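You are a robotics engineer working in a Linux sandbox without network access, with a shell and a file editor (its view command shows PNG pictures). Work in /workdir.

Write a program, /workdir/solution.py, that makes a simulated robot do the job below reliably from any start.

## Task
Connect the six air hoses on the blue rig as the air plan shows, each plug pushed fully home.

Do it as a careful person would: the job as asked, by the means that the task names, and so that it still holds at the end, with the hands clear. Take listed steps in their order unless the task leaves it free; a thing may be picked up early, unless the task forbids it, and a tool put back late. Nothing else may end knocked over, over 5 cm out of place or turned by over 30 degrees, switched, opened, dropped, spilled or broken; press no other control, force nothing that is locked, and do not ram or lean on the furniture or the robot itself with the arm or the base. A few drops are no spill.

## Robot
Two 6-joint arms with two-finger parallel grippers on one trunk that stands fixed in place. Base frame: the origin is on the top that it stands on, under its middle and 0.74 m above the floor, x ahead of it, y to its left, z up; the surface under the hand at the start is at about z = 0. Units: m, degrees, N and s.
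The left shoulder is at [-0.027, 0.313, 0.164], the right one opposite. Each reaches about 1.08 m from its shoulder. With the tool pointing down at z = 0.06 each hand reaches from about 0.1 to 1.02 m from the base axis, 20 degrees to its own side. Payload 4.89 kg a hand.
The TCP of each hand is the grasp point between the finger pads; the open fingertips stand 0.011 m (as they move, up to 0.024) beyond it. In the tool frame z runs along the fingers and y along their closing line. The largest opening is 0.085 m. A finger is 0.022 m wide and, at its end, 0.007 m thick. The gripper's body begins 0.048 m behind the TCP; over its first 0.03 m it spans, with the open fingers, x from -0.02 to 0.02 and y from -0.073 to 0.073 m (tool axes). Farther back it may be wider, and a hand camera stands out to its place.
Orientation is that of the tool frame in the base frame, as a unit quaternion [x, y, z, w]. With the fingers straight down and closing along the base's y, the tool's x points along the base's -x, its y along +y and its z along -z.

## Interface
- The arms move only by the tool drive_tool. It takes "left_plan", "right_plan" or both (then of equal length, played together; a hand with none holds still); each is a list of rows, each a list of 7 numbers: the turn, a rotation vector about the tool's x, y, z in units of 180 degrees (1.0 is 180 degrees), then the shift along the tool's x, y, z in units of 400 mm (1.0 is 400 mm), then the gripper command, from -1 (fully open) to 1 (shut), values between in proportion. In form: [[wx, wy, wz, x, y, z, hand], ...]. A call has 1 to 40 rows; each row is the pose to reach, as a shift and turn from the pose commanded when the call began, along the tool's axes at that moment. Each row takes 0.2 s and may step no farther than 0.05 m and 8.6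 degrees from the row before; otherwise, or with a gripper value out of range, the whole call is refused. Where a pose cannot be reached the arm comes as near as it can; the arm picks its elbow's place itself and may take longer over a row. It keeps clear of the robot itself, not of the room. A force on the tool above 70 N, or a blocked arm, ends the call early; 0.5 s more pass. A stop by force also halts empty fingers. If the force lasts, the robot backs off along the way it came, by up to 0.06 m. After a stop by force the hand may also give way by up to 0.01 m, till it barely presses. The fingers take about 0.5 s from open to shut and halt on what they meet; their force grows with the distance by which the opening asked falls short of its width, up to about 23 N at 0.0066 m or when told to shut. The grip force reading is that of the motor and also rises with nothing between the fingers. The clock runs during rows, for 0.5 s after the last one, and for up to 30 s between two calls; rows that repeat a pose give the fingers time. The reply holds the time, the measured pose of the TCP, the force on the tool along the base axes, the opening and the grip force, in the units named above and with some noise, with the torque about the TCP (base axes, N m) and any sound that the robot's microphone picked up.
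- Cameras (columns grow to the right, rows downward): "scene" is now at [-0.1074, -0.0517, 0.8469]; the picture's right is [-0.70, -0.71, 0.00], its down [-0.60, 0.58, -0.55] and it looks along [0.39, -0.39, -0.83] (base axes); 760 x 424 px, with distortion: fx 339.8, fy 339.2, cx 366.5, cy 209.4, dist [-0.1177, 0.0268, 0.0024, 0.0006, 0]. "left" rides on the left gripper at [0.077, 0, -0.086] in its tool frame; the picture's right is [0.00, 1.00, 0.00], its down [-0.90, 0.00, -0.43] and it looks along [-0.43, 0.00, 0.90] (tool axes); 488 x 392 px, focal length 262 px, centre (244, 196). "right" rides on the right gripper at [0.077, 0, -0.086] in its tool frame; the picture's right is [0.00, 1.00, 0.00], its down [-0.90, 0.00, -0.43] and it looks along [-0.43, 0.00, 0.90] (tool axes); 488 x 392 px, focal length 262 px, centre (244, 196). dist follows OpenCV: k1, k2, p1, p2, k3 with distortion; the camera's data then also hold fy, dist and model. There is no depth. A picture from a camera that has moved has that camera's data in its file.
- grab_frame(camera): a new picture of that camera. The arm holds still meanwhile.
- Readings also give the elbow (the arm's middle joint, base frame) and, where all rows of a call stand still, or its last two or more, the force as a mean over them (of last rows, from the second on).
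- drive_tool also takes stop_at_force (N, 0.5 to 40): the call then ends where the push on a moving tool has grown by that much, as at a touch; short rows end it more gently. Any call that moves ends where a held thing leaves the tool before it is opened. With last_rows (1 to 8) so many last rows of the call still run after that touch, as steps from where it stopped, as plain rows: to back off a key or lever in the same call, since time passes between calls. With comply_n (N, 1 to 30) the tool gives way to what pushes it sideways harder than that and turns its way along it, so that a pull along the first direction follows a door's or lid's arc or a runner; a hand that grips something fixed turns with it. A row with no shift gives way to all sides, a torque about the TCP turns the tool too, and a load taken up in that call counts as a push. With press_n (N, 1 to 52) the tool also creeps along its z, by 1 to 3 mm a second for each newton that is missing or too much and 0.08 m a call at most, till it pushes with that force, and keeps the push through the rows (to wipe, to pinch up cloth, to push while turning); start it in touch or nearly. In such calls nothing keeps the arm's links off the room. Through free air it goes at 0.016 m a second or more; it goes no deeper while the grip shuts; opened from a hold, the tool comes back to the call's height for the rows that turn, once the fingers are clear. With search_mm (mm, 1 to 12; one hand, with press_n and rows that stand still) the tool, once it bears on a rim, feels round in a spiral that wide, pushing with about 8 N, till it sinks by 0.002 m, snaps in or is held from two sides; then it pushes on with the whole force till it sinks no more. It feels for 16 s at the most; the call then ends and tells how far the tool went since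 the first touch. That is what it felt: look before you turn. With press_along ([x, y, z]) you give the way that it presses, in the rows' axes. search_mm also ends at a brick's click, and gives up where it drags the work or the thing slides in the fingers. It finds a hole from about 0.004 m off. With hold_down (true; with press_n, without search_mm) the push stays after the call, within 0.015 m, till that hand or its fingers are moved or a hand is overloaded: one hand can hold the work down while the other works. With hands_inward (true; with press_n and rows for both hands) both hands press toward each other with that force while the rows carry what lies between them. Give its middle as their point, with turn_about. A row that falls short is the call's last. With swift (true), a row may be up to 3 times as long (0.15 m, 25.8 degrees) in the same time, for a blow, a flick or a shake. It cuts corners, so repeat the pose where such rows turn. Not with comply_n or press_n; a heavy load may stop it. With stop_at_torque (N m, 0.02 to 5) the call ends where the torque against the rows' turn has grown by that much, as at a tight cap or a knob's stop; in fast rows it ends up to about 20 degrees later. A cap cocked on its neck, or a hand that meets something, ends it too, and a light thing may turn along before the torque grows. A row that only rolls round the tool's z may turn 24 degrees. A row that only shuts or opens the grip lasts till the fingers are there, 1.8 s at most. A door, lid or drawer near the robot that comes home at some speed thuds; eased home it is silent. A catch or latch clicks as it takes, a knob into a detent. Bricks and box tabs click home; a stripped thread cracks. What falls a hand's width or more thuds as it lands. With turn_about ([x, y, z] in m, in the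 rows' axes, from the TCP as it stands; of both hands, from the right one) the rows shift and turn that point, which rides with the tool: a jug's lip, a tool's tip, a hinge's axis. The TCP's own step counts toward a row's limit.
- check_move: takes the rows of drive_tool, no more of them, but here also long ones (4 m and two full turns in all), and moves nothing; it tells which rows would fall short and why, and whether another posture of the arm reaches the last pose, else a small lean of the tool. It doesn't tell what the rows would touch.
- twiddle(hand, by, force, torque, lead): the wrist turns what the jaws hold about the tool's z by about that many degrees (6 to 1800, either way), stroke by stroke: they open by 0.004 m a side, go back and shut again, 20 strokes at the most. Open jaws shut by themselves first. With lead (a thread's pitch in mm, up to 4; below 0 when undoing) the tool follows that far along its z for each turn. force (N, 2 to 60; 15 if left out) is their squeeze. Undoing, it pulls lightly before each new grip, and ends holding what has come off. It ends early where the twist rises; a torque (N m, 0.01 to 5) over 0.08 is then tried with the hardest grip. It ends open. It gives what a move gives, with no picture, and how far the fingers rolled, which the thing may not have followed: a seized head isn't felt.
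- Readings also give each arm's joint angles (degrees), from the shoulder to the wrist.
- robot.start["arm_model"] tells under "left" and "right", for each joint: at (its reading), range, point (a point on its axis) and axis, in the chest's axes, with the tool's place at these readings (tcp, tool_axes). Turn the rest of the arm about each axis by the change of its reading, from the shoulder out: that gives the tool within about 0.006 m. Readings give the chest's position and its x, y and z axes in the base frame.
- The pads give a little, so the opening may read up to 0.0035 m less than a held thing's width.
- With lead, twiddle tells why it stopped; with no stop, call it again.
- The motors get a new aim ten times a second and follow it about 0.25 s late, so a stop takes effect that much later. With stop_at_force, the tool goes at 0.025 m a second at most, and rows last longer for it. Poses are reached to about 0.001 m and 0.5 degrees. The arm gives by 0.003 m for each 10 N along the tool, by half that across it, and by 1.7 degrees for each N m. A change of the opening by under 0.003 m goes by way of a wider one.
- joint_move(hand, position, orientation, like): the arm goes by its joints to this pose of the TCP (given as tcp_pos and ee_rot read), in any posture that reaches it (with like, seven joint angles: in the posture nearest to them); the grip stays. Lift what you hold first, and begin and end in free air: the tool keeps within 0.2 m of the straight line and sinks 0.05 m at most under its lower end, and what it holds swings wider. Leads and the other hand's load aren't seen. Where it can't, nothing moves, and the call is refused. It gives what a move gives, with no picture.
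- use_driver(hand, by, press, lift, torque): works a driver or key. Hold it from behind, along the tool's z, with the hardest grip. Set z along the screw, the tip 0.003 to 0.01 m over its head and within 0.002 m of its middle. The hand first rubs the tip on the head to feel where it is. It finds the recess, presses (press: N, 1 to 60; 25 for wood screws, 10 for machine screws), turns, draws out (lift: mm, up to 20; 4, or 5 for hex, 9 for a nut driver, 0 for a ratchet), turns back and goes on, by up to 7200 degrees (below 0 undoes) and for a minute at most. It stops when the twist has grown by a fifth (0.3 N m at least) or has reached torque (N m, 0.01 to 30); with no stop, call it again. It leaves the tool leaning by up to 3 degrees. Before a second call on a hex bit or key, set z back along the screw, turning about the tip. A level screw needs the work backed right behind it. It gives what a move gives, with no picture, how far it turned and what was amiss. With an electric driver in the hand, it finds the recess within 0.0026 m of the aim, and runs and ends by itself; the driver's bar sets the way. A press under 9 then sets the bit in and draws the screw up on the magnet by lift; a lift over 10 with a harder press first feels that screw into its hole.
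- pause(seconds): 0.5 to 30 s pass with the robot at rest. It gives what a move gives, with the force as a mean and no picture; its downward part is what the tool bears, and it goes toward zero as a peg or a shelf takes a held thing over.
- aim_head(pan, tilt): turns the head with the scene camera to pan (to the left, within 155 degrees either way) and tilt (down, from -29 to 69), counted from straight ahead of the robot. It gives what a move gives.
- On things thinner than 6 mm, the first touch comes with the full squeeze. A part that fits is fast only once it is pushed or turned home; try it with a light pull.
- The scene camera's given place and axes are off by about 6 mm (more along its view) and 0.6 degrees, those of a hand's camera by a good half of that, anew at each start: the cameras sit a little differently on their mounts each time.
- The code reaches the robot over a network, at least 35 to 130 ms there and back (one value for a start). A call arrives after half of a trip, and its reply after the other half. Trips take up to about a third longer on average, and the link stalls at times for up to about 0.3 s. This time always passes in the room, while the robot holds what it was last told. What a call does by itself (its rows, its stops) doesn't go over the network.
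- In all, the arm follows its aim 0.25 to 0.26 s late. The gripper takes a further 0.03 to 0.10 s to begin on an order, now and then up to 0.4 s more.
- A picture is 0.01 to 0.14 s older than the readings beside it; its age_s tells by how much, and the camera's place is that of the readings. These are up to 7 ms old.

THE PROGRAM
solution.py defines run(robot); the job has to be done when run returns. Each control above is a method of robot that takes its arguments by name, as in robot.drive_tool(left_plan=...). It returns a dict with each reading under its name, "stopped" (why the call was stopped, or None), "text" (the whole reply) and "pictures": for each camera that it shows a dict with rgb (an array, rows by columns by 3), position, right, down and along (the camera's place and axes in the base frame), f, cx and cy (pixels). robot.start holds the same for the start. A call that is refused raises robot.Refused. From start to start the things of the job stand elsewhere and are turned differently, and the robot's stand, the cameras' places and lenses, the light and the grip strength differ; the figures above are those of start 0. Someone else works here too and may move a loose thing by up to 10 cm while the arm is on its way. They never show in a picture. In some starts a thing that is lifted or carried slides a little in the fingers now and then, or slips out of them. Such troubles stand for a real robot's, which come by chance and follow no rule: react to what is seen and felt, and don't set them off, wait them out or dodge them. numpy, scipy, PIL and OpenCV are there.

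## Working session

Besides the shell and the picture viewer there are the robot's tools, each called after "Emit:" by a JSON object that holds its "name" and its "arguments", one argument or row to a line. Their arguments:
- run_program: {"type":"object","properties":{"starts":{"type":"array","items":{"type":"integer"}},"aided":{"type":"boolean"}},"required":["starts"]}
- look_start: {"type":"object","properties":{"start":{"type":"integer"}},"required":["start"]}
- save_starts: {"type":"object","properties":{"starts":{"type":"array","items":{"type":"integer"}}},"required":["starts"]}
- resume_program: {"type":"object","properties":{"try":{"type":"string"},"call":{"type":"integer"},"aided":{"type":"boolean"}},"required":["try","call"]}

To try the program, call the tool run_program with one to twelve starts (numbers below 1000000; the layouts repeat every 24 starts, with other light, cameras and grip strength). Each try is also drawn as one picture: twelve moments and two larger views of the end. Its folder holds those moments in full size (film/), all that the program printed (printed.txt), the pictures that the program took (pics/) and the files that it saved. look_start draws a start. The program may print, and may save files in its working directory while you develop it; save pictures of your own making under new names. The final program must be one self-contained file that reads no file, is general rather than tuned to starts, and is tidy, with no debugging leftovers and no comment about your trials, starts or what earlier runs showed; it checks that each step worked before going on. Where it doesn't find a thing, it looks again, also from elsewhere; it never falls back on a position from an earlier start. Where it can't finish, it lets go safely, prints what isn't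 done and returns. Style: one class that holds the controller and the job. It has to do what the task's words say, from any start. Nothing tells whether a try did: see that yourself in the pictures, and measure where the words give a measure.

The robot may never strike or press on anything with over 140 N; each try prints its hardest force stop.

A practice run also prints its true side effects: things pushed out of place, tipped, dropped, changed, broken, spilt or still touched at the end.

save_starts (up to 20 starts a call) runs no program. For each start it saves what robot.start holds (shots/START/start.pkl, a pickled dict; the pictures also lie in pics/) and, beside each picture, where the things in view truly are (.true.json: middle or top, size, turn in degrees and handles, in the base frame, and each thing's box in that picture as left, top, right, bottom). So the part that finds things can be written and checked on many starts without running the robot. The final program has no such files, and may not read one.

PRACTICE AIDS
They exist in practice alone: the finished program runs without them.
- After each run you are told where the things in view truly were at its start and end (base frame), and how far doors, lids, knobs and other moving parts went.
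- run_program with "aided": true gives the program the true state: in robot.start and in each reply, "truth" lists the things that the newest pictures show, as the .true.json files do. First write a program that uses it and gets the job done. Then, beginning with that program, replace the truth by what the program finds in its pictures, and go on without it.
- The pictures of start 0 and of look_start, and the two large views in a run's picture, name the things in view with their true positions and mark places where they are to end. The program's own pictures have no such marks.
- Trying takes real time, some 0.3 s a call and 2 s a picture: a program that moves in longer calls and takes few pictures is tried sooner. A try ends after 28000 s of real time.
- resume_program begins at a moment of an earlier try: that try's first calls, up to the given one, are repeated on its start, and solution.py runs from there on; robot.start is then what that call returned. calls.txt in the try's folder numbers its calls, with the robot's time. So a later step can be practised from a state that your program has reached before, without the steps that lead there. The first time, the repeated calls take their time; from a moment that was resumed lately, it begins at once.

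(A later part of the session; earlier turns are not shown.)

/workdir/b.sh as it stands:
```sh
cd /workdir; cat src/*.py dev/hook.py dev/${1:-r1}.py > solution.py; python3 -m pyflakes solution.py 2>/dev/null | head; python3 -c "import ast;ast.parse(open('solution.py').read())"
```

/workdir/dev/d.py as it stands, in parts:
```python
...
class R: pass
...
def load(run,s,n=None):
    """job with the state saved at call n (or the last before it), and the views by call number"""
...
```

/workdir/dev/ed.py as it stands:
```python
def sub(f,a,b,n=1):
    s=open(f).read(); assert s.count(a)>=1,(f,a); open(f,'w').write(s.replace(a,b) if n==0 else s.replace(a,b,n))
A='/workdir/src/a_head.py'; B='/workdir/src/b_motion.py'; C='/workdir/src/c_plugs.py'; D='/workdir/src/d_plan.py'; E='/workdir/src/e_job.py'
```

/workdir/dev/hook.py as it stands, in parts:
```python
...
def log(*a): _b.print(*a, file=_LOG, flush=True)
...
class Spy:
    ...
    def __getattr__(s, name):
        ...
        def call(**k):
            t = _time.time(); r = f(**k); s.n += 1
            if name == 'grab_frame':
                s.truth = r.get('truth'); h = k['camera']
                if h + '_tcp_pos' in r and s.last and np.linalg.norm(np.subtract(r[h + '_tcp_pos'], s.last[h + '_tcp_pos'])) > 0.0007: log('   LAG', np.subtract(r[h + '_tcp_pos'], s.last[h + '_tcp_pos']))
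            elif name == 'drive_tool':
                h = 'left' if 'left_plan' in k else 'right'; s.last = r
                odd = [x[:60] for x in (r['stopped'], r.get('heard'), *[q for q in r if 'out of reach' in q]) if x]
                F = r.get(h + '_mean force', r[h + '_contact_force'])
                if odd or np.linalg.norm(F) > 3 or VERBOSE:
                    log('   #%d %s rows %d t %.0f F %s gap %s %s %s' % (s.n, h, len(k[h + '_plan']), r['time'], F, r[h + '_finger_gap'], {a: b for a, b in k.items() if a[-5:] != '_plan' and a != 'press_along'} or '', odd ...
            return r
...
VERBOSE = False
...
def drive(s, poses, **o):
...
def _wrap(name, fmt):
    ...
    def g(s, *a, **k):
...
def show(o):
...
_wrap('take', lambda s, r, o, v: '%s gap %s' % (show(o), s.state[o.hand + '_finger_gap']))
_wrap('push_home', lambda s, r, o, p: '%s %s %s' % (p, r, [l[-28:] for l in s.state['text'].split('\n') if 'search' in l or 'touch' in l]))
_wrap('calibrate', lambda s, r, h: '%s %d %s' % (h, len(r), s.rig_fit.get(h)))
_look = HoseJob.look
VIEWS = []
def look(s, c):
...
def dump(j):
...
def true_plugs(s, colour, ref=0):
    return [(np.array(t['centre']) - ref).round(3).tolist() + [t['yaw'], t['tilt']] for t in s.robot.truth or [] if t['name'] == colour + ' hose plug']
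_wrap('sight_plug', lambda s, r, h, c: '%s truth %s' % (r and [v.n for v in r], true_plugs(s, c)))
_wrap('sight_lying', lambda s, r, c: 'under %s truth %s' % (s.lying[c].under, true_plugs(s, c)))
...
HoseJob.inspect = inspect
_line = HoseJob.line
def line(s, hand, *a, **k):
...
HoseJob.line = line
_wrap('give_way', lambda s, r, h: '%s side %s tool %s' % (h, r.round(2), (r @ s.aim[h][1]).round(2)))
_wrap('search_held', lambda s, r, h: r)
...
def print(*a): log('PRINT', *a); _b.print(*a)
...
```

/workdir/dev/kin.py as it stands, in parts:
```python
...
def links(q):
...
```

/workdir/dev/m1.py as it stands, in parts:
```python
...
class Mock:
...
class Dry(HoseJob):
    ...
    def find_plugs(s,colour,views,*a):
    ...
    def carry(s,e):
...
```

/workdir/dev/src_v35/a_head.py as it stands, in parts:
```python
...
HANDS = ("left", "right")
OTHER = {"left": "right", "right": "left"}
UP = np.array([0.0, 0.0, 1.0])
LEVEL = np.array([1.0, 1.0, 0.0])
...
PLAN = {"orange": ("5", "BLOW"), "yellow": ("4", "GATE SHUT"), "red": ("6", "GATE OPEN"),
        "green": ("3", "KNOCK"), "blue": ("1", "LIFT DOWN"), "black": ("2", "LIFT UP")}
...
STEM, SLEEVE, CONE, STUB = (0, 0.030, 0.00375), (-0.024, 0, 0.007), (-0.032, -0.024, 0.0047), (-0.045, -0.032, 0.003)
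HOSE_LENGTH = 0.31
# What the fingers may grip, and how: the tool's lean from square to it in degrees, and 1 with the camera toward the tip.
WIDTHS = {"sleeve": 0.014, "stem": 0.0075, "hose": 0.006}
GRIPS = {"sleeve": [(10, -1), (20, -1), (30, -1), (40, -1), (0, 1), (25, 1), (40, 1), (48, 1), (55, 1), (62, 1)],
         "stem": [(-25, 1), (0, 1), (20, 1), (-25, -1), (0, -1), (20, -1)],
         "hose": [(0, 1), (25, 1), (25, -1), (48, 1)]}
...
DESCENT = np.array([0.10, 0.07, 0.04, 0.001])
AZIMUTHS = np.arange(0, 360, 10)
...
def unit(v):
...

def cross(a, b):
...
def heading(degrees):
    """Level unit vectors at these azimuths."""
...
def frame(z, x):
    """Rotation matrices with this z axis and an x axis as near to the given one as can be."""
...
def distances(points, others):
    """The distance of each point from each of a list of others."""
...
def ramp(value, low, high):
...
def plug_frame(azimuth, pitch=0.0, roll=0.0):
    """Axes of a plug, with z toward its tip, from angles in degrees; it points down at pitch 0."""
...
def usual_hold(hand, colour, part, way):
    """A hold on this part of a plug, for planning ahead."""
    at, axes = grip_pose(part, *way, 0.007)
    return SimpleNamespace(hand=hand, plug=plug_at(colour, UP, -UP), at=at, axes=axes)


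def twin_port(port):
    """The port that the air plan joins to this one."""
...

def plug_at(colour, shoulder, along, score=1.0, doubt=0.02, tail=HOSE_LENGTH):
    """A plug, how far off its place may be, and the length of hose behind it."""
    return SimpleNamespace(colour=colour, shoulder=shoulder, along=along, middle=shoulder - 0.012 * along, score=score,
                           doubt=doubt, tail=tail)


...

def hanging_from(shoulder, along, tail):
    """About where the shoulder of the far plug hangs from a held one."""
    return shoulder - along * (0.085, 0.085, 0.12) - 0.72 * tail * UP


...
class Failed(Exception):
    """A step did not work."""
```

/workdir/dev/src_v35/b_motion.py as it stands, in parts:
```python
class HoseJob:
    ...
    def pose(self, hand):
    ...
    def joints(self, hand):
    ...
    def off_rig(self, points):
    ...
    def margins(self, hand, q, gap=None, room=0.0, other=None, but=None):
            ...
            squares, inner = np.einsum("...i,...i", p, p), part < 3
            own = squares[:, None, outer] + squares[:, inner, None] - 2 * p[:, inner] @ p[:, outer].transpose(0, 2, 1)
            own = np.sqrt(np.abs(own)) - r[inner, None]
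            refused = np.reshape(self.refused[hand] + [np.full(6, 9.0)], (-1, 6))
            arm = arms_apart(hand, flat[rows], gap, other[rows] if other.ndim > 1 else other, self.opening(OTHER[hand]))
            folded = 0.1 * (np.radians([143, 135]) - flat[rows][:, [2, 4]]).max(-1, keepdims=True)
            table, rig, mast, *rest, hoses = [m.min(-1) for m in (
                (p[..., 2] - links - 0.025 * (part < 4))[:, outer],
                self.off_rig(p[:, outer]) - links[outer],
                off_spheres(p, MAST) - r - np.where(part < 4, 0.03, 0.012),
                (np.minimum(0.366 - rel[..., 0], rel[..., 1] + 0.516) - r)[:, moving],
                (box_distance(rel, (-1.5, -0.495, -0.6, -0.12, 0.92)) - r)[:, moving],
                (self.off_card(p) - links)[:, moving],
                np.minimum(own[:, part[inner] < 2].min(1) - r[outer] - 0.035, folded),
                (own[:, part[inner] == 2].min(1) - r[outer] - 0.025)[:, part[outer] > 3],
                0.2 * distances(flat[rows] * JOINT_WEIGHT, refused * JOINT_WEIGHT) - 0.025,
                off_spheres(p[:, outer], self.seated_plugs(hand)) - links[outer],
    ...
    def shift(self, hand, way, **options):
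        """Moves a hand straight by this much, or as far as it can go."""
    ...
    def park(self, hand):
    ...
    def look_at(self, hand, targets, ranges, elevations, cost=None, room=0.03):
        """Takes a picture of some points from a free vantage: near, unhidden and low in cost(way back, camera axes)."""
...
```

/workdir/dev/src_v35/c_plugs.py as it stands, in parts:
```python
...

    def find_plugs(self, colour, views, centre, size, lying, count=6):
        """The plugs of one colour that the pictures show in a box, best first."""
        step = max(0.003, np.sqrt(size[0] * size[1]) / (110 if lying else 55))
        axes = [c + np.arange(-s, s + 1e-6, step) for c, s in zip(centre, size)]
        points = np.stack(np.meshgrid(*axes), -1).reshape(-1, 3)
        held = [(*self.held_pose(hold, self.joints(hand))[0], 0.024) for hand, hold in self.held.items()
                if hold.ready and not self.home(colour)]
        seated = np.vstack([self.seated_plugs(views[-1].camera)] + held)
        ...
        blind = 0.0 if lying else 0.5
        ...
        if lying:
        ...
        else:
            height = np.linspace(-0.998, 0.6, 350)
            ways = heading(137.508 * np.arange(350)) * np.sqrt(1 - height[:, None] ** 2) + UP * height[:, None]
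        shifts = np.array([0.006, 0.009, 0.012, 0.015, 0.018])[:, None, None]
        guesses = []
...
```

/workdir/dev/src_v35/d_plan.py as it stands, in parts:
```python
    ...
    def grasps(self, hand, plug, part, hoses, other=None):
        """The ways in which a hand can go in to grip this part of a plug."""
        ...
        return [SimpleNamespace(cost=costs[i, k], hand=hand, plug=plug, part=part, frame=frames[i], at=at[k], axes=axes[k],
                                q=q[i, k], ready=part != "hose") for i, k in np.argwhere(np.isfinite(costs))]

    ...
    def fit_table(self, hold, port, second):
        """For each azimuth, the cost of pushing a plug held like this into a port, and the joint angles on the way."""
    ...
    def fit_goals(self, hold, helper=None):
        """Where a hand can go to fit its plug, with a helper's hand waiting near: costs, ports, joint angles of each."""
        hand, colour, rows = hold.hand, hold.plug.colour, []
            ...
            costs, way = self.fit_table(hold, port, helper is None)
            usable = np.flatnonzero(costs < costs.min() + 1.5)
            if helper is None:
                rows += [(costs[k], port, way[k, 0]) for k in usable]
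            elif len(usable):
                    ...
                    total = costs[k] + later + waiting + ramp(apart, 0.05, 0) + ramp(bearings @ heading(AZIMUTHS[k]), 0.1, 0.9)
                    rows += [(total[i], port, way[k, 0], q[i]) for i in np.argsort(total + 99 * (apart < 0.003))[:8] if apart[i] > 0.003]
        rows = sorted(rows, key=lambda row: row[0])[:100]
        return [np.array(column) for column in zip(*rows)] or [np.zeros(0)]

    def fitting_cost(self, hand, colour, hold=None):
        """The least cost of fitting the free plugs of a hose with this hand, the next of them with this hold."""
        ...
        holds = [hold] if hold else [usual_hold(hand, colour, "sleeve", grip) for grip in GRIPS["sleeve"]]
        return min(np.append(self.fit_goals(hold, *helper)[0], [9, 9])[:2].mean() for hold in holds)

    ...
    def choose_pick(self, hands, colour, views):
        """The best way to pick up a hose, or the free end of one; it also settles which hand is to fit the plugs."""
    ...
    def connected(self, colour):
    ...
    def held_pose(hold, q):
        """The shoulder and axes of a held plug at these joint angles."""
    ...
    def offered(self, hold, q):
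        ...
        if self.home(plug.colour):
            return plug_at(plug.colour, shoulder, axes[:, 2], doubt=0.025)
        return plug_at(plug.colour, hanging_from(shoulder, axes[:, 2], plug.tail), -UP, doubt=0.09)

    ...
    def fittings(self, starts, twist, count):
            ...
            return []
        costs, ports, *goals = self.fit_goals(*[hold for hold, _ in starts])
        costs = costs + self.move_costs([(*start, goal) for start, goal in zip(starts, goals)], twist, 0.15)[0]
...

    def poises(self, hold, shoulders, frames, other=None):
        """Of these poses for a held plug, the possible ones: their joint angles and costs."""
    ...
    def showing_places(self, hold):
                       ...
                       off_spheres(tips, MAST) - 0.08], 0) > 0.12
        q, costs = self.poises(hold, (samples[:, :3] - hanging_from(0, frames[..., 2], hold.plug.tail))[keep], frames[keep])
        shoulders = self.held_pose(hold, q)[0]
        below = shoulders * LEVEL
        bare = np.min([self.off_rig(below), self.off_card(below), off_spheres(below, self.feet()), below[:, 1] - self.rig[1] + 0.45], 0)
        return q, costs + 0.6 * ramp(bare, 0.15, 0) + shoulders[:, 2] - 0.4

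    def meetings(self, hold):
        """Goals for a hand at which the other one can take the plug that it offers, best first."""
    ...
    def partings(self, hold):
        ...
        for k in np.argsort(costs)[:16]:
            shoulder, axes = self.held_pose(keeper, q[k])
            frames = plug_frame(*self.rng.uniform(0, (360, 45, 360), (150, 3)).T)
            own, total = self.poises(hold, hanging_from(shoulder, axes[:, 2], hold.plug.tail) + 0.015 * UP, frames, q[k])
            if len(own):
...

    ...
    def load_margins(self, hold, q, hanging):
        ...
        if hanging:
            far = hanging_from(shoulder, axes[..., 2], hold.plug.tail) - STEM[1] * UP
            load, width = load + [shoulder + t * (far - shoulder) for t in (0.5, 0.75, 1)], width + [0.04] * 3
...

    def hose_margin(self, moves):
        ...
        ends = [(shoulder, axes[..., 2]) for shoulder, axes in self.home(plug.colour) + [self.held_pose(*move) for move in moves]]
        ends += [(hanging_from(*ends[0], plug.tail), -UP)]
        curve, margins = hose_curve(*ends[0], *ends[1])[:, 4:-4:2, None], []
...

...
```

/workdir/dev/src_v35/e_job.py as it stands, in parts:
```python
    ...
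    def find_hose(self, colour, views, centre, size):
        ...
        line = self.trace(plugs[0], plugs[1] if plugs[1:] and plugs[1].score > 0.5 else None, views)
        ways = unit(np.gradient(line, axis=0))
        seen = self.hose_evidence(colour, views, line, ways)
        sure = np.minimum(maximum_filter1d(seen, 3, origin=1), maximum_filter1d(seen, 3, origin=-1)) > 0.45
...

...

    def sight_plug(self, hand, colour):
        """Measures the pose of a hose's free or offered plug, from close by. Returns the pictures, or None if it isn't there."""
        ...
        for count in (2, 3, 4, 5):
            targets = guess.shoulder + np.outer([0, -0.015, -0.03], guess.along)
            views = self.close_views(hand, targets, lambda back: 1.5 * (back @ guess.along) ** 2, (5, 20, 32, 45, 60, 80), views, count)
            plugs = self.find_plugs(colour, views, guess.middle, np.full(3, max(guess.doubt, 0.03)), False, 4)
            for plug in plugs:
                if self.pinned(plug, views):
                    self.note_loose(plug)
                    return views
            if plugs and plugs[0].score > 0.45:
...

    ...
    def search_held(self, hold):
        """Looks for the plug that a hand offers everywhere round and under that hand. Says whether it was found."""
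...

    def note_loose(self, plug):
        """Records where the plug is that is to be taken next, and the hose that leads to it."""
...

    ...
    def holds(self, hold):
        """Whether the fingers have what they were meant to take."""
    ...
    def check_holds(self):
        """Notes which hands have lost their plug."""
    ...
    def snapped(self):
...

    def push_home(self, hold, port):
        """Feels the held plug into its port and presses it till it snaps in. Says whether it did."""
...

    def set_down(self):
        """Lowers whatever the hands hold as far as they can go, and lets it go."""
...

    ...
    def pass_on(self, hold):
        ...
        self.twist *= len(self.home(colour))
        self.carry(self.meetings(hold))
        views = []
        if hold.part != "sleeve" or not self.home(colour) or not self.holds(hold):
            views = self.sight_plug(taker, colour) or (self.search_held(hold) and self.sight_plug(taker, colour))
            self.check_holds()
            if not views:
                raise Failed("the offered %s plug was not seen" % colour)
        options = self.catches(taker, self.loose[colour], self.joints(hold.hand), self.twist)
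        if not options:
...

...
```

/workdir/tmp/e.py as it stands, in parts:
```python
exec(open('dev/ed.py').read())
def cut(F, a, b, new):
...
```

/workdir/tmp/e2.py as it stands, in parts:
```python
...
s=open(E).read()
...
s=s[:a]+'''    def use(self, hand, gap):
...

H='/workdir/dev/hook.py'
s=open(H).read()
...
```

```bash
cd /workdir; cat > tmp/e1.py <<'EOF'
exec(open('dev/ed.py').read())
sub(A,'''    return SimpleNamespace(hand=hand, plug=plug_at(colour, UP, -UP), at=at, axes=axes)''','''    return SimpleNamespace(hand=hand, plug=plug_at(colour, UP, -UP), at=at, axes=axes, inward=np.zeros(3))''')
sub(A,'''def plug_at(colour, shoulder, along, score=1.0, doubt=0.02, tail=HOSE_LENGTH):
    """A plug, how far off its place may be, and the length of hose behind it."""
    return SimpleNamespace(colour=colour, shoulder=shoulder, along=along, middle=shoulder - 0.012 * along, score=score,
                           doubt=doubt, tail=tail)
''','''def plug_at(colour, shoulder, along, score=1.0, doubt=0.02, tail=HOSE_LENGTH, inward=(0, 0, 0)):
    """A plug, how far off its place may be, the length of hose behind it, and the side to which that hose tends to bend."""
    return SimpleNamespace(colour=colour, shoulder=shoulder, along=along, middle=shoulder - 0.012 * along, score=score,
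                           doubt=doubt, tail=tail, inward=np.array(inward, float))


def side_toward(along, way, sure):
    """The side of a plug that faces this way; shorter than 1 if the way leads less far aside than is sure."""
    side = way - along * (way @ along)
    return side / max(np.linalg.norm(side), sure)
''')
sub(A,'''def hanging_from(shoulder, along, tail):
    """About where the shoulder of the far plug hangs from a held one."""
    return shoulder - along * (0.085, 0.085, 0.12) - 0.72 * tail * UP
''','''def hanging_from(hold, shoulder, axes):
    """The shoulder and direction of the far plug where it hangs from a held one; the hose keeps some of its bend."""
    along, inward = axes[..., 2], axes @ hold.inward
    curl = inward * LEVEL / (1 - 0.75 * inward[..., 2:])
    return (shoulder - along * (0.08, 0.08, 0.122) + 0.053 * curl - 0.7 * hold.plug.tail * UP,
            unit(0.5 * unit(along * LEVEL + 0.6 * curl) - UP))
''')
sub(B,'''self.off_rig(p[:, outer]) - links[outer],''','''self.off_rig(p[:, outer]) - (links + 0.005 * (part == 4))[outer],''')
# plugs
sub(C,'''def find_plugs(self, colour, views, centre, size, lying, count=6):
        """The plugs of one colour that the pictures show in a box, best first."""''','''def find_plugs(self, colour, views, centre, size, lying, count=6, pointing=-0.4 * UP):
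        """The plugs of one colour that the pictures show in a box, best first.

        Those that don't lie flat may point any way but against the given one; the longer that is, the nearer to it.
        """''')
sub(C,'''            height = np.linspace(-0.998, 0.6, 350)
            ways = heading(137.508 * np.arange(350)) * np.sqrt(1 - height[:, None] ** 2) + UP * height[:, None]
''','''            height = np.linspace(-0.998, 0.998, 440)[:, None]
            ways = heading(137.508 * np.arange(440)) * np.sqrt(1 - height ** 2) + UP * height
            ways = ways[ways @ unit(pointing) > 1.5 * np.linalg.norm(pointing) - 1.2]
''')
# plan
sub(D,'''                                q=q[i, k], ready=part != "hose") for i, k in np.argwhere(np.isfinite(costs))]''','''                                q=q[i, k], inward=plug.inward @ frames[i], ready=part != "hose", unseen=0)
                for i, k in np.argwhere(np.isfinite(costs))]''')
sub(D,'''        """Where a hand can go to fit its plug, with a helper's hand waiting near: costs, ports, joint angles of each."""''',
'''        """Where a hand can go to fit its plug, with a helper's hand waiting near.

        The columns are the cost, the plug's side that faces the hose's other port, the port, and each hand's joint angles.
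        """''')
sub(D,'''            usable = np.flatnonzero(costs < costs.min() + 1.5)
            if helper is None:
                rows += [(costs[k], port, way[k, 0]) for k in usable]''','''            usable = np.flatnonzero(costs < costs.min() + 2)
            facing = unit((self.port(twin_port(port)) - self.port(port)) * LEVEL) @ plug_frame(AZIMUTHS)
            if helper is None:
                rows += [(costs[k], facing[k], port, way[k, 0]) for k in usable]''')
sub(D,'''                    rows += [(total[i], port, way[k, 0], q[i]) for i in np.argsort(total + 99 * (apart < 0.003))[:8] if apart[i] > 0.003]
        rows = sorted(rows, key=lambda row: row[0])[:100]
        return [np.array(column) for column in zip(*rows)] or [np.zeros(0)]
''','''                    rows += [(total[i], facing[k], port, way[k, 0], q[i])
                             for i in np.argsort(total + 99 * (apart < 0.003))[:8] if apart[i] > 0.003]
        return [np.array(column) for column in zip(*rows)] or [np.zeros(0), np.zeros((0, 3))]

    def best_fit_goals(self, hold, *helper):
        """The best of those goals. A hose falls over where its bend is turned away from its other port."""
        costs, facing, *columns = self.fit_goals(hold, *helper)
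        costs = costs + 0.7 * (hold.inward @ hold.inward - facing @ hold.inward)
        best = np.argsort(costs)[:100]
        return [column[best] for column in (costs, *columns)]
''')
sub(D,'np.append(self.fit_goals(hold, *helper)[0], [9, 9])','np.append(self.best_fit_goals(hold, *helper)[0], [9, 9])')
sub(D,'costs, ports, *goals = self.fit_goals(*','costs, ports, *goals = self.best_fit_goals(*')
sub(D,'''            return plug_at(plug.colour, shoulder, axes[:, 2], doubt=0.025)
        return plug_at(plug.colour, hanging_from(shoulder, axes[:, 2], plug.tail), -UP, doubt=0.09)''','''            return plug_at(plug.colour, shoulder, axes[:, 2], doubt=0.025, inward=axes @ hold.inward)
        shoulder, along = hanging_from(hold, shoulder, axes)
        return plug_at(plug.colour, shoulder, along, doubt=0.08, inward=side_toward(along, UP, 0.3))''')
sub(D,'''        q, costs = self.poises(hold, (samples[:, :3] - hanging_from(0, frames[..., 2], hold.plug.tail))[keep], frames[keep])
        shoulders = self.held_pose(hold, q)[0]
''','''        q, costs = self.poises(hold, (samples[:, :3] - hanging_from(hold, 0, frames)[0])[keep], frames[keep])
        shoulders, frames = self.held_pose(hold, q)
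''')
sub(D,'''        return q, costs + 0.6 * ramp(bare, 0.15, 0) + shoulders[:, 2] - 0.4''','''        return q, costs + 0.6 * ramp(bare, 0.15, 0) + shoulders[:, 2] - 0.4 + 0.4 * (1 + frames[:, 2] @ hold.inward) ** 2''')
sub(D,'''            shoulder, axes = self.held_pose(keeper, q[k])
            frames = plug_frame(*self.rng.uniform(0, (360, 45, 360), (150, 3)).T)
            own, total = self.poises(hold, hanging_from(shoulder, axes[:, 2], hold.plug.tail) + 0.015 * UP, frames, q[k])''','''            shoulder = hanging_from(keeper, *self.held_pose(keeper, q[k]))[0] + (0.015 + 0.7 * (keeper.plug.tail - hold.plug.tail)) * UP
            own, total = self.poises(hold, shoulder, plug_frame(*self.rng.uniform(0, (360, 45, 360), (150, 3)).T), q[k])''')
sub(D,'''far = hanging_from(shoulder, axes[..., 2], hold.plug.tail) - STEM[1] * UP''','''far = hanging_from(hold, shoulder, axes)[0] - STEM[1] * UP''')
sub(D,'''        ends += [(hanging_from(*ends[0], plug.tail), -UP)]''','''        ends += [hanging_from(moves[0][0], *self.held_pose(*moves[0]))]''')
# job
sub(E,'''        ways = unit(np.gradient(line, axis=0))
        seen = self.hose_evidence''','''        for plug in plugs:
            plug.inward = side_toward(plug.along, line.mean(0) - plug.shoulder, 0.015)
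        ways = unit(np.gradient(line, axis=0))
        seen = self.hose_evidence''')
sub(E,'''    def sight_plug(self, hand, colour):''','''    def sight_plug(self, hand, colour, pointing=-0.4 * UP):''')
sub(E,'''            targets = guess.shoulder + np.outer([0, -0.015, -0.03], guess.along)
''','''            targets = guess.shoulder + np.outer([0, -0.015, -0.03], guess.along)
            targets = np.vstack([targets, guess.middle + 0.45 * guess.doubt * heading(np.arange(0, 360, 120))])
''')
sub(E,'''np.full(3, max(guess.doubt, 0.03)), False, 4)''','''np.full(3, max(guess.doubt, 0.03)), False, 4, pointing)''')
sub(E,'''        self.carry(self.meetings(hold))
        views = []
        if hold.part != "sleeve" or not self.home(colour) or not self.holds(hold):
            views = self.sight_plug(taker, colour) or (self.search_held(hold) and self.sight_plug(taker, colour))
            self.check_holds()
            if not views:
                raise Failed("the offered %s plug was not seen" % colour)
        options''','''        self.carry(self.meetings(hold))
        views = self.sight_offer(hold)
        options''')
sub(E,'''    def note_loose(self, plug):''','''    def sight_offer(self, hold):
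        """Measures the pose of the plug that a hand offers, and returns the pictures."""
        colour, taker = hold.plug.colour, OTHER[hold.hand]
        expected = self.loose[colour]
        views = self.sight_plug(taker, colour, expected.along * (1.0 if self.home(colour) and self.holds(hold) else 0.7))
        if not views and self.home(colour) and hold.part == "sleeve" and self.holds(hold):
            return []
        views = views or (self.search_held(hold) and self.sight_plug(taker, colour))
        self.check_holds()
        if not views:
            hold.unseen += 1
            if hold.unseen == 2:
                self.set_down()
            raise Failed("the offered %s plug was not seen" % colour)
        plug = self.loose[colour]
        plug.inward = side_toward(plug.along, expected.inward if self.home(colour) else UP, 0.3)
        return views

    def note_loose(self, plug):''')
a=open(E).read(); i=a.index('    def push_home(self'); k=a.index('    def set_down(self')
open(E,'w').write(a[:i]+'''    def find_hole(self, hand, over, axes):
        """Taps round a port with the plug, which may have pivoted in the fingers, till its tip sinks in.

        The hand is at over when the tip should touch the port's mouth. Returns whether the hole was found.
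        """
        spots = np.stack(np.meshgrid(np.arange(-24, 25), np.arange(-8, 9)), -1).reshape(-1, 2) * 0.0005
        prior = (((spots - (-0.001, 0)) / (0.003, 0.001)) ** 2).sum(-1)
        cost, touches, rot = prior, np.zeros((0, 3)), self.aim[hand][1]
        for _ in range(14):
            spot, hover = over + axes[:, :2] @ spots[cost.argmin()], np.append(touches[:, 2], 0).min() - 0.003
            rows = np.vstack([self.aim[hand][0] * LEVEL + (over[2] - hover) * UP]
                             + [spot - depth * UP for depth in np.r_[hover, np.arange(hover, 0.0085, 0.001)]])
            self.drive({hand: (rows, np.tile(rot, (len(rows), 1, 1)))}, stop_at_force=3)
            self.check_holds()
            touches = np.vstack([touches, (self.aim[hand][0] - over) @ axes])
            if touches[-1, 2] > 0.005:
                return True
            if touches[-1, 2] < -0.012:
                break
            misfit = touches[:, 2] - np.interp(distances(spots, touches[:, :2]), *MOUTH)
            level = np.median(misfit, -1, keepdims=True)
            cost = prior + (level[:, 0] / 0.0013) ** 2 + 4 * np.log1p(((misfit - level) / 0.0008) ** 2).sum(-1)
        return False

    def press(self, hand, height):
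        """Pushes a plug down the rest of this height. Says whether it snapped in."""
        self.line(hand, self.aim[hand][0] - (max(height, 0) + 0.007) * UP, step=0.002, stop_at_force=22)
        return self.snapped()

    def push_home(self, hold, port):
        """Feels the held plug into its port and presses it till it snaps in. Says whether it did."""
        hand, home = hold.hand, self.port(port, hold.hand)
        axes = frame(-UP, self.aim[hand][1] @ hold.axes[0])
        seated, rot = home + axes @ hold.at, axes @ hold.axes
        arrived = self.line(hand, seated + (STEM[1] + 0.006) * UP, rot, step=0.01, hold=2, stop_at_force=8)
        self.check_holds()
        if arrived and self.find_hole(hand, seated + STEM[1] * UP, axes):
            # The hole sets a pivoted plug straight again.
            aside = axes @ ((self.aim[hand][0] - seated) @ axes * (0.15, 0.7, 0))
            self.line(hand, seated + aside + 0.016 * UP, step=0.002, hold=0, stop_at_force=15)
            if self.snapped() or self.press(hand, self.aim[hand][0][2] - seated[2]):
                return True
            self.check_holds()
            height = self.aim[hand][0][2] - seated[2]
            if 0.002 < height < 0.019:
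                # Something may be under the fingertips, so they take the sleeve higher up.
                self.line(hand, gap=0.02, hold=1)
                self.line(hand, self.aim[hand][0] + 0.008 * UP, step=0.004)
                self.line(hand, gap=0.0, hold=1)
                hold.at = hold.at - 0.008 * UP
                if self.holds(hold) and self.press(hand, height):
                    return True
        self.line(hand, self.aim[hand][0] * LEVEL + (seated[2] + DESCENT[0]) * UP, step=0.005, stop_at_force=14)
        self.check_holds()
        return False

'''+a[k:])
sub(A,'''HOSE_LENGTH = 0.31
''','''HOSE_LENGTH = 0.31
# How deep a plug's tip sinks at these distances from the middle of a port.
MOUTH = (0.0009, 0.0016, 0.0022, 0.0032), (0.007, 0.002, 0.001, 0)
''')
h='/workdir/dev/hook.py'
a=open(h).read(); i=a.index('_line = HoseJob.line'); k=a.index("_wrap('give_way'")
open(h,'w').write(a[:i]+'''_find_hole = HoseJob.find_hole
def find_hole(s, hand, over, axes):
    T = []; d = s.drive
    def spy(*a, **k):
        r = d(*a, **k); T.append(((s.aim[hand][0] - over) @ axes * 1000).round(1).tolist()); return r
    s.drive = spy
    try: ok = _find_hole(s, hand, over, axes)
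    finally: del s.drive
    hold = s.held[hand]; port = min(PLAN[hold.plug.colour], key=lambda n: np.linalg.norm(s.port(n)[:2] - (over - axes @ hold.at)[:2]))
    tw = unit((s.port(twin_port(port)) - s.port(port)) * LEVEL); i = axes @ hold.inward
    log('PECK', port, show(hold), ok, T, 'alpha %.0f/%.1f' % (np.degrees(np.arctan2(cross(tw, i)[2], tw @ i)), np.linalg.norm(i)))
    if not ok: nosnap(s, hand)
    return ok
HoseJob.find_hole = find_hole
def nosnap(s, hand):
    hold = s.held[hand]; p, rot = s.pose(hand); ax = rot @ hold.axes.T; sh = p - ax @ hold.at
    port = min(PLAN[hold.plug.colour], key=lambda n: np.linalg.norm(s.port(n) - sh)); home = s.port(port, hand)
    log('NOSNAP', port, show(hold), 'model shoulder', sh - home, 'F', s.state[hand + '_contact_force'], 'T', s.state[hand + '_wrist_torque'], s.state['stopped'])
    st = s.state; v = s.look(hand); s.state = st; log('    pic', v.n, 'true', true_plugs(s, hold.plug.colour, home))
_press = HoseJob.press
def press(s, hand, height):
    F = s.state[hand + '_contact_force']; p = s.aim[hand][0]; ok = _press(s, hand, height)
    log('PRESS h %.1f F0 %s -> went %.1f F %s' % (height * 1000, F, (p[2] - s.aim[hand][0][2]) * 1000, s.state[hand + '_contact_force']), ok, bool(s.state['stopped']))
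    if not ok: nosnap(s, hand)
    return ok
HoseJob.press = press
'''+a[k:])
sub(h,"_wrap('sight_plug', lambda s, r, h, c:","_wrap('sight_plug', lambda s, r, h, c, *a:")
sub(h,"""_wrap('push_home', lambda s, r, o, p: '%s %s %s' % (p, r, [l[-28:] for l in s.state['text'].split('\\n') if 'search' in l or 'touch' in l]))""","""_wrap('push_home', lambda s, r, o, p: '%s %s' % (p, r))
_offer = HoseJob.sight_offer
def sight_offer(s, hold):
    e = s.loose[hold.plug.colour]; r = _offer(s, hold); p = s.loose[hold.plug.colour]
    log('  offer', 'inward z %.2f' % (s.held_pose(hold, s.joints(hold.hand))[1] @ hold.inward)[2], 'error', (p.shoulder - e.shoulder).round(3), 'angle %.0f' % np.degrees(np.arccos(min(p.along @ e.along, 1))), len(r)); return r
HoseJob.sight_offer = sight_offer""")
sub(h,"if odd or np.linalg.norm(F) > 3 or VERBOSE:","if (odd or np.linalg.norm(F) > 3 or VERBOSE) and k.get('stop_at_force') not in (3, 22):")
EOF
python3 tmp/e1.py; sed -n 1,80p dev/m1.py
```

```text
exec(open('dev/d.py').read())
import traceback
class Mock:
    class Refused(Exception): pass
    def __init__(s,j): s.j=j; s.t=0
    def drive_tool(s,**k):
        j=s.j; st=dict(j.state); st.update(text='',stopped=None,heard=None)
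        for h in HANDS:
            if h+'_plan' in k:
                rows=np.array(k[h+'_plan']); p,r=j.aim[h]
                d=np.linalg.norm(np.diff(np.vstack([np.zeros(3),rows[:,3:6]*0.4]),axis=0),axis=1)
                R_=Rotation.from_rotvec(np.vstack([np.zeros(3),rows[:,:3]*np.pi])); a=np.degrees((R_[:-1].inv()*R_[1:]).magnitude())
                assert d.max()<=0.05 and a.max()<=8.6,(d.max(),a.max())
                dt=0.5+np.maximum(0.2,d/0.025*('stop_at_force' in k)).sum()
                st[h+'_tcp_pos']=p+r@rows[-1,3:6]*0.4; st[h+'_ee_rot']=Rotation.from_matrix(r@R_[-1].as_matrix()).as_quat()
                st[h+'_finger_gap']=j.gap[h] if j.gap[h]>0 else WIDTHS[j.want[h]]
        if 'press_n' in k: st['heard']='snap'; h=[x[:-5] for x in k if x.endswith('_plan')][0]; st[h+'_tcp_pos']=st[h+'_tcp_pos']-0.035*UP; dt=6
        s.t+=dt; st['time']=s.t
        return st
def show(o): return '%s %s lean%.0f f%+.0f c%.2f%s' % (o.hand[0], o.part, np.degrees(np.arcsin(o.axes[2, 2])), np.sign(o.axes[2, 0]), o.cost, '' if o.ready else ' UNREADY')
class Dry(HoseJob):
    def look(s,c): return SimpleNamespace(pos=s.aim[c][0]+s.aim[c][1]@CAMERA_AT)
    def clutter(s,o,v): return 0
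    def find_hose(s,*a): return True
    def note_crossings(s,*a): pass
    def inspect(s): pass
    def pinned(s,p,v): return True
    def find_plugs(s,colour,views,*a):
        g=s.loose[colour]
        if s.home(colour): return [plug_at(colour,g.shoulder,g.along)]
        d=heading(s.rng.uniform(0,360)); return [plug_at(colour,g.shoulder+0.05*d,unit(-UP+0.45*heading(s.rng.uniform(0,360))))]
    def sight_again(s,o,v): return o.plug.shoulder,o.plug.along
    def take(s,o,v): s.want[o.hand]=o.part; HoseJob.take(s,o,v); s.txt+=' [%s]'%show(o)
    def carry(s,e):
        r=HoseJob.carry(s,e); s.txt+=' c%.2f(%d/%d)%s tw%.0f'%(r[0],[x is r for x in e].index(True),len(e),r[2] if r[2:] else '',np.degrees(s.twist)); return r
L=pickle.load(open('tmp/lying.pkl','rb'))
def dry(st):
    r=R(); r.start=pickle.load(open(f'shots/{st%24}/start.pkl','rb')); j=Dry(r); j.robot=Mock(j); j.want={}; vars(j).update(L[st]); j.lying=dict(j.lying)
    for h in j.lying.values(): h.plugs=[plug_at(p.colour,p.shoulder,p.along,p.score) for p in h.plugs]
    j.choose_parking(); j.working='right'
    for h in HANDS: j.aim[h]=forward(h,j.parking[h])
    print('== start',st,j.rig.round(2)); fails=0
    while j.next_hose() and fails<4:
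        c=j.next_hose(); j.txt=''; t0=j.robot.t; c0=time.process_time()
        while not j.connected(c) and fails<4 and j.next_hose()==c:
            try: j.work_on(c)
            except Failed as e:
                j.txt+=' !!%s'%e; fails+=2; j.failures[c]+=1; tb=traceback.extract_tb(e.__traceback__); j.txt+=str([f.name for f in tb][2:])
                pickle.dump({k:v for k,v in vars(j).items() if k not in ('robot','plans')},open('tmp/dry%d.pkl'%st,'wb'))
        print('%-6s t%.0f cpu%.0f'%(c,j.robot.t-t0,time.process_time()-c0),j.txt,flush=True)
    return j
if __name__=='__main__':
    for st in map(int,sys.argv[1:]): dry(st)
```

```bash
cd /workdir; python3 - <<'EOF'
exec(open('dev/ed.py').read())
m='dev/m1.py'
sub(m,"""if 'press_n' in k: st['heard']='snap'; h=[x[:-5] for x in k if x.endswith('_plan')][0]; st[h+'_tcp_pos']=st[h+'_tcp_pos']-0.035*UP; dt=6""","""if k.get('stop_at_force')==22: st['heard']='snap'; h=[x[:-5] for x in k if x.endswith('_plan')][0]; st[h+'_tcp_pos']=st[h+'_tcp_pos']+0.007*UP""")
sub(m,"g.shoulder+0.05*d,unit(-UP+0.45*heading(s.rng.uniform(0,360))))","g.shoulder+0.015*d,unit(g.along+0.1*heading(s.rng.uniform(0,360))))")
sub(m,"plug_at(p.colour,p.shoulder,p.along,p.score) for p in h.plugs","plug_at(p.colour,p.shoulder,p.along,p.score,inward=side_toward(p.along,h.line.mean(0)-p.shoulder,0.015)) for p in h.plugs")
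sub(m,"    def carry(s,e):","""    def push_home(s,hold,port):
        tw=unit((s.port(twin_port(port))-s.port(port))*LEVEL); i=s.held_pose(hold,s.joints(hold.hand))[1]@hold.inward
        s.txt+=' a%.0f'%np.degrees(np.arctan2(cross(tw,i)[2],tw@i)); return HoseJob.push_home(s,hold,port)
    def sight_offer(s,hold):
        if not s.home(hold.plug.colour): s.txt+=' iz%.1f'%(s.held_pose(hold,s.joints(hold.hand))[1]@hold.inward)[2]
        return HoseJob.sight_offer(s,hold)
    def carry(s,e):""")
EOF
(python3 dev/m1.py 2 > tmp/o1.txt 2>&1 & python3 dev/m1.py 12 > tmp/o2.txt 2>&1; wait); cat tmp/o1.txt tmp/o2.txt | sed 's/sleeve/sl/g; s/lean//g'
```

```text
== start 2 [ 0.35 -0.56  0.  ]
orange t197 cpu26  [r sl 20 f-1 c0.13] c1.37(0/16) tw0 iz-0.8 [l stem -0 f+1 c1.06] c0.60(0/100)5 tw88 a4 c0.58(0/16) tw36 [r sl 40 f+1 c0.48] c0.16(0/8)BLOW tw25 a8
yellow t195 cpu34  [r sl 40 f-1 c0.13] c0.86(0/16) tw0 iz-0.9 [l stem 0 f+1 c0.44] c0.50(0/100)GATE SHUT tw67 a37 c0.66(0/16) tw95 [r sl 55 f+1 c0.48] c0.20(0/19)4 tw-9 a-26
red    t219 cpu52  [l stem -25 f+1 c0.83] c1.07(0/16) tw0 iz-1.0 [r sl 55 f+1 c0.97] c0.87(0/100)6 tw-25 a-5 c1.14(0/16) tw-26 [r sl 48 f+1 c1.07] c0.83(0/8)GATE OPEN tw-4 a1
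green  t215 cpu47  [l sl 48 f+1 c0.77] c1.04(0/16) tw0 iz-0.9 [r stem 0 f+1 c0.83] c0.94(2/48)3 tw1 a30 c3.23(0/13) tw-164 [l sl 40 f+1 c2.62] c2.23(0/2)KNOCK tw-125 a119
blue   t174 cpu31  [r sl 62 f+1 c0.52] c1.06(0/16) tw0 iz-0.8 [l stem -0 f+1 c0.75] c0.68(0/100)LIFT DOWN tw66 a-22 c0.53(0/16) tw58 [r sl 55 f+1 c0.38] c0.10(0/15)1 tw11 a-7
black  t193 cpu36  [r sl 48 f+1 c1.83] c2.67(0/16) tw0 iz-0.9 [l stem -0 f+1 c2.32] c2.30(0/100)2 tw-15 a27 c1.99(0/16) tw-32 [r sl 48 f+1 c1.81] c1.46(0/7)LIFT UP tw53 a-88
== start 12 [ 0.2  -0.01  0.  ]
orange t177 cpu41  [r stem 20 f+1 c0.52] c1.02(0/16) tw0 iz-0.1 [l sl 40 f+1 c0.20] c0.16(0/88)5 tw-8 a-3 c0.93(0/16) tw3 [l sl 62 f+1 c0.80] c0.26(0/20)BLOW tw52 a-8
yellow t18 cpu13  !!no way to take the yellow hose['pick_up'] !!no way to take the yellow hose['pick_up']
```

```bash
cd /workdir; cat > tmp/u6.py <<'EOF'
__name__='x'; exec(open('/workdir/dev/m1.py').read())
r=R(); r.start=pickle.load(open(f'shots/12/start.pkl','rb')); j=Dry(r); vars(j).update(pickle.load(open('tmp/dry12.pkl','rb'))); j.robot=Mock(j)
print([(p.shoulder-j.rig,p.along) for p in j.lying['yellow'].plugs], j.working)
print({h:j.fitting_cost(h,'yellow') for h in HANDS})
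for h in HANDS:
    for port in PLAN['yellow']:
        print(h,port,[ (g,np.sort(j.fit_table(usual_hold(h,'yellow','sleeve',g),port,True)[0])[0].round(1)) for g in GRIPS['sleeve']])
    for part in ('sleeve','stem','hose'):
        print(h,part,[len(j.grasps(h,p,part,[])) for p in j.lying['yellow'].plugs])
    o=j.choose_pick([h],'yellow',[]); print(o and show(o))
EOF
python3 tmp/u6.py; grep -n "yellow" runs/035_start12/log.txt | head -12 | cut -c1-200
```

```text
[(array([0.2483, 0.146 , 0.0012]), array([ 0.2943, -0.878 , -0.3774])), (array([ 0.2965, -0.0136,  0.007 ]), array([-0.0234, -0.9997,  0.    ]))] left
{'left': np.float64(0.7718423929162084), 'right': np.float64(0.20391297071867365)}
left 4 [((10, -1), np.float64(inf)), ((20, -1), np.float64(0.9)), ((30, -1), np.float64(0.2)), ((40, -1), np.float64(0.0)), ((0, 1), np.float64(inf)), ((25, 1), np.float64(inf)), ((40, 1), np.float64(0.0)), ((48, 1), np.float64(0.0)), ((55, 1), np.float64(0.0)), ((62, 1), np.float64(0.0))]
left GATE SHUT [((10, -1), np.float64(inf)), ((20, -1), np.float64(inf)), ((30, -1), np.float64(2.2)), ((40, -1), np.float64(0.7)), ((0, 1), np.float64(inf)), ((25, 1), np.float64(inf)), ((40, 1), np.float64(0.9)), ((48, 1), np.float64(1.0)), ((55, 1), np.float64(1.2)), ((62, 1), np.float64(1.1))]
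left sleeve [0, 0]
left stem [0, 0]
left hose [0, 0]
None
right 4 [((10, -1), np.float64(inf)), ((20, -1), np.float64(0.6)), ((30, -1), np.float64(0.2)), ((40, -1), np.float64(0.0)), ((0, 1), np.float64(inf)), ((25, 1), np.float64(inf)), ((40, 1), np.float64(0.2)), ((48, 1), np.float64(0.2)), ((55, 1), np.float64(0.1)), ((62, 1), np.float64(0.1))]
right GATE SHUT [((10, -1), np.float64(inf)), ((20, -1), np.float64(0.8)), ((30, -1), np.float64(0.5)), ((40, -1), np.float64(0.5)), ((0, 1), np.float64(inf)), ((25, 1), np.float64(0.7)), ((40, 1), np.float64(0.5)), ((48, 1), np.float64(2.1)), ((55, 1), np.float64(2.0)), ((62, 1), np.float64(3.0))]
right sleeve [0, 0]
right stem [0, 0]
right hose [0, 0]
None
4:  find_plugs #43 yellow: [-0.0089 -0.3142  0.007 ] [-0.96 -0.26  0.  ] 0.96 | [-0.0227 -0.2706  0.007 ] [-0.96 -0.28  0.  ] 0.95 (4 s)
35:== yellow #104 t 356
36:  choose_pick #104 yellow r hose lean48 f+1 c2.35 UNREADY from21 fitter right (9 s)
37:  find_plugs #110 yellow: [-0.0092 -0.315   0.007 ] [-0.95 -0.31 -0.  ] 0.99 | [-0.0235 -0.2717  0.007 ] [-0.95 -0.32 -0.  ] 0.99 (1 s)
39:  choose_pick #110 yellow r hose lean48 f+1 c2.49 UNREADY from15 fitter right (0 s)
41:== yellow #119 t 438
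43:  find_plugs #125 yellow: [0.1982 0.2109 0.3278] [-0.16  0.22 -0.96] 0.98 | [0.1688 0.2657 0.3853] [ 0.13  0.69 -0.71] 0.63 (2 s)
46:== yellow #130 t 498
49:== yellow #134 t 522
51:  find_plugs #142 yellow: [0.2335 0.202  0.2763] [-0.1   0.13 -0.99] 0.99 (2 s)
54:== yellow #147 t 585
58:== yellow #153 t 627
```

```bash
cd /workdir; cat > dev/x2.py <<'EOF'

class Done(BaseException): pass
def hooked(s):
    for v in VIEWS:
        for t in v.truth or []:
            if t['name'].endswith('air hose'):
                P = np.array(t['corners'])[2:] - s.rig
                if ((P[:, 0] > 0.12) & (np.abs(P[:, 1]) < 0.34) & (P[:, 2] > 0.011)).any(): return t['name'].split()[0], P.mean(0) + s.rig
_next = HoseJob.next_hose
def next_hose(s):
    if len(s.seated) >= 4 and not s.held: raise Done
    if not hasattr(s, 'hk'): s.hk = hooked(s)
    return s.hk[0] if not s.connected(s.hk[0]) else _next(s)
HoseJob.next_hose = next_hose
_choose = HoseJob.choose_pick
def choose_pick(s, hands, colour, views):
    if colour in s.lying and not hasattr(s, 'dragged'):
        h = s.lying[colour]; h.plugs = sorted(h.plugs, key=lambda p: abs(p.shoulder[1] - s.rig[1]))[:1]
    return _choose(s, hands, colour, views)
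HoseJob.choose_pick = choose_pick
_lift = HoseJob.lift
def lift(s, hold):
    if not hasattr(s, 'dragged'):
        s.dragged = True; hand = hold.hand; c = s.hk[1]; side = np.sign(c[1] - s.rig[1]); o = OTHER[hand]
        try: v = s.look_at(o, np.array([c, c + (0, -side * 0.1, 0)]), (0.3, 0.4, 0.5), (30, 45, 60, 75), lambda back, _: 2 * back[:, 1] * side, 0.08)
        except Failed: v = None
        cam = o if v is not None else hand
        def tr(tag):
            st = s.state; v = s.look(cam); s.state = st
            log('X', tag, 'pic', v.n, 'tcp', (s.aim[hand][0] - s.rig).round(3), 'F', st.get(hand + '_mean force', st[hand + '_contact_force']), [(np.array(t['corners']) - s.rig).round(3).tolist() for t in v.truth or [] if t['name'] == hold.plug.colour + ' air hose'],
                [(np.array(t['centre']) - s.rig).round(3).tolist() + [t['yaw'], t['tilt']] for t in v.truth or [] if 'plan' in t['name']])
        tr('start')
        s.shift(hand, 0.015 * UP, stop_at_force=8, hold=3); tr('up')
        for k in range(7):
            s.shift(hand, np.array([0.003 * k, side * 0.03, 0.002]), stop_at_force=8, hold=3); tr('out%d' % k)
        s.park(o)
    return _lift(s, hold)
HoseJob.lift = lift
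def run(robot):
    import traceback
    robot = Spy(robot); j = HoseJob(robot)
    try:
        j.run()
    except BaseException: log(traceback.format_exc())
    finally: dump(j)
    log('done %.0f s' % (_time.time() - robot.t0), j.seated)
EOF
sh b.sh x2
```

```text
(no output)
```

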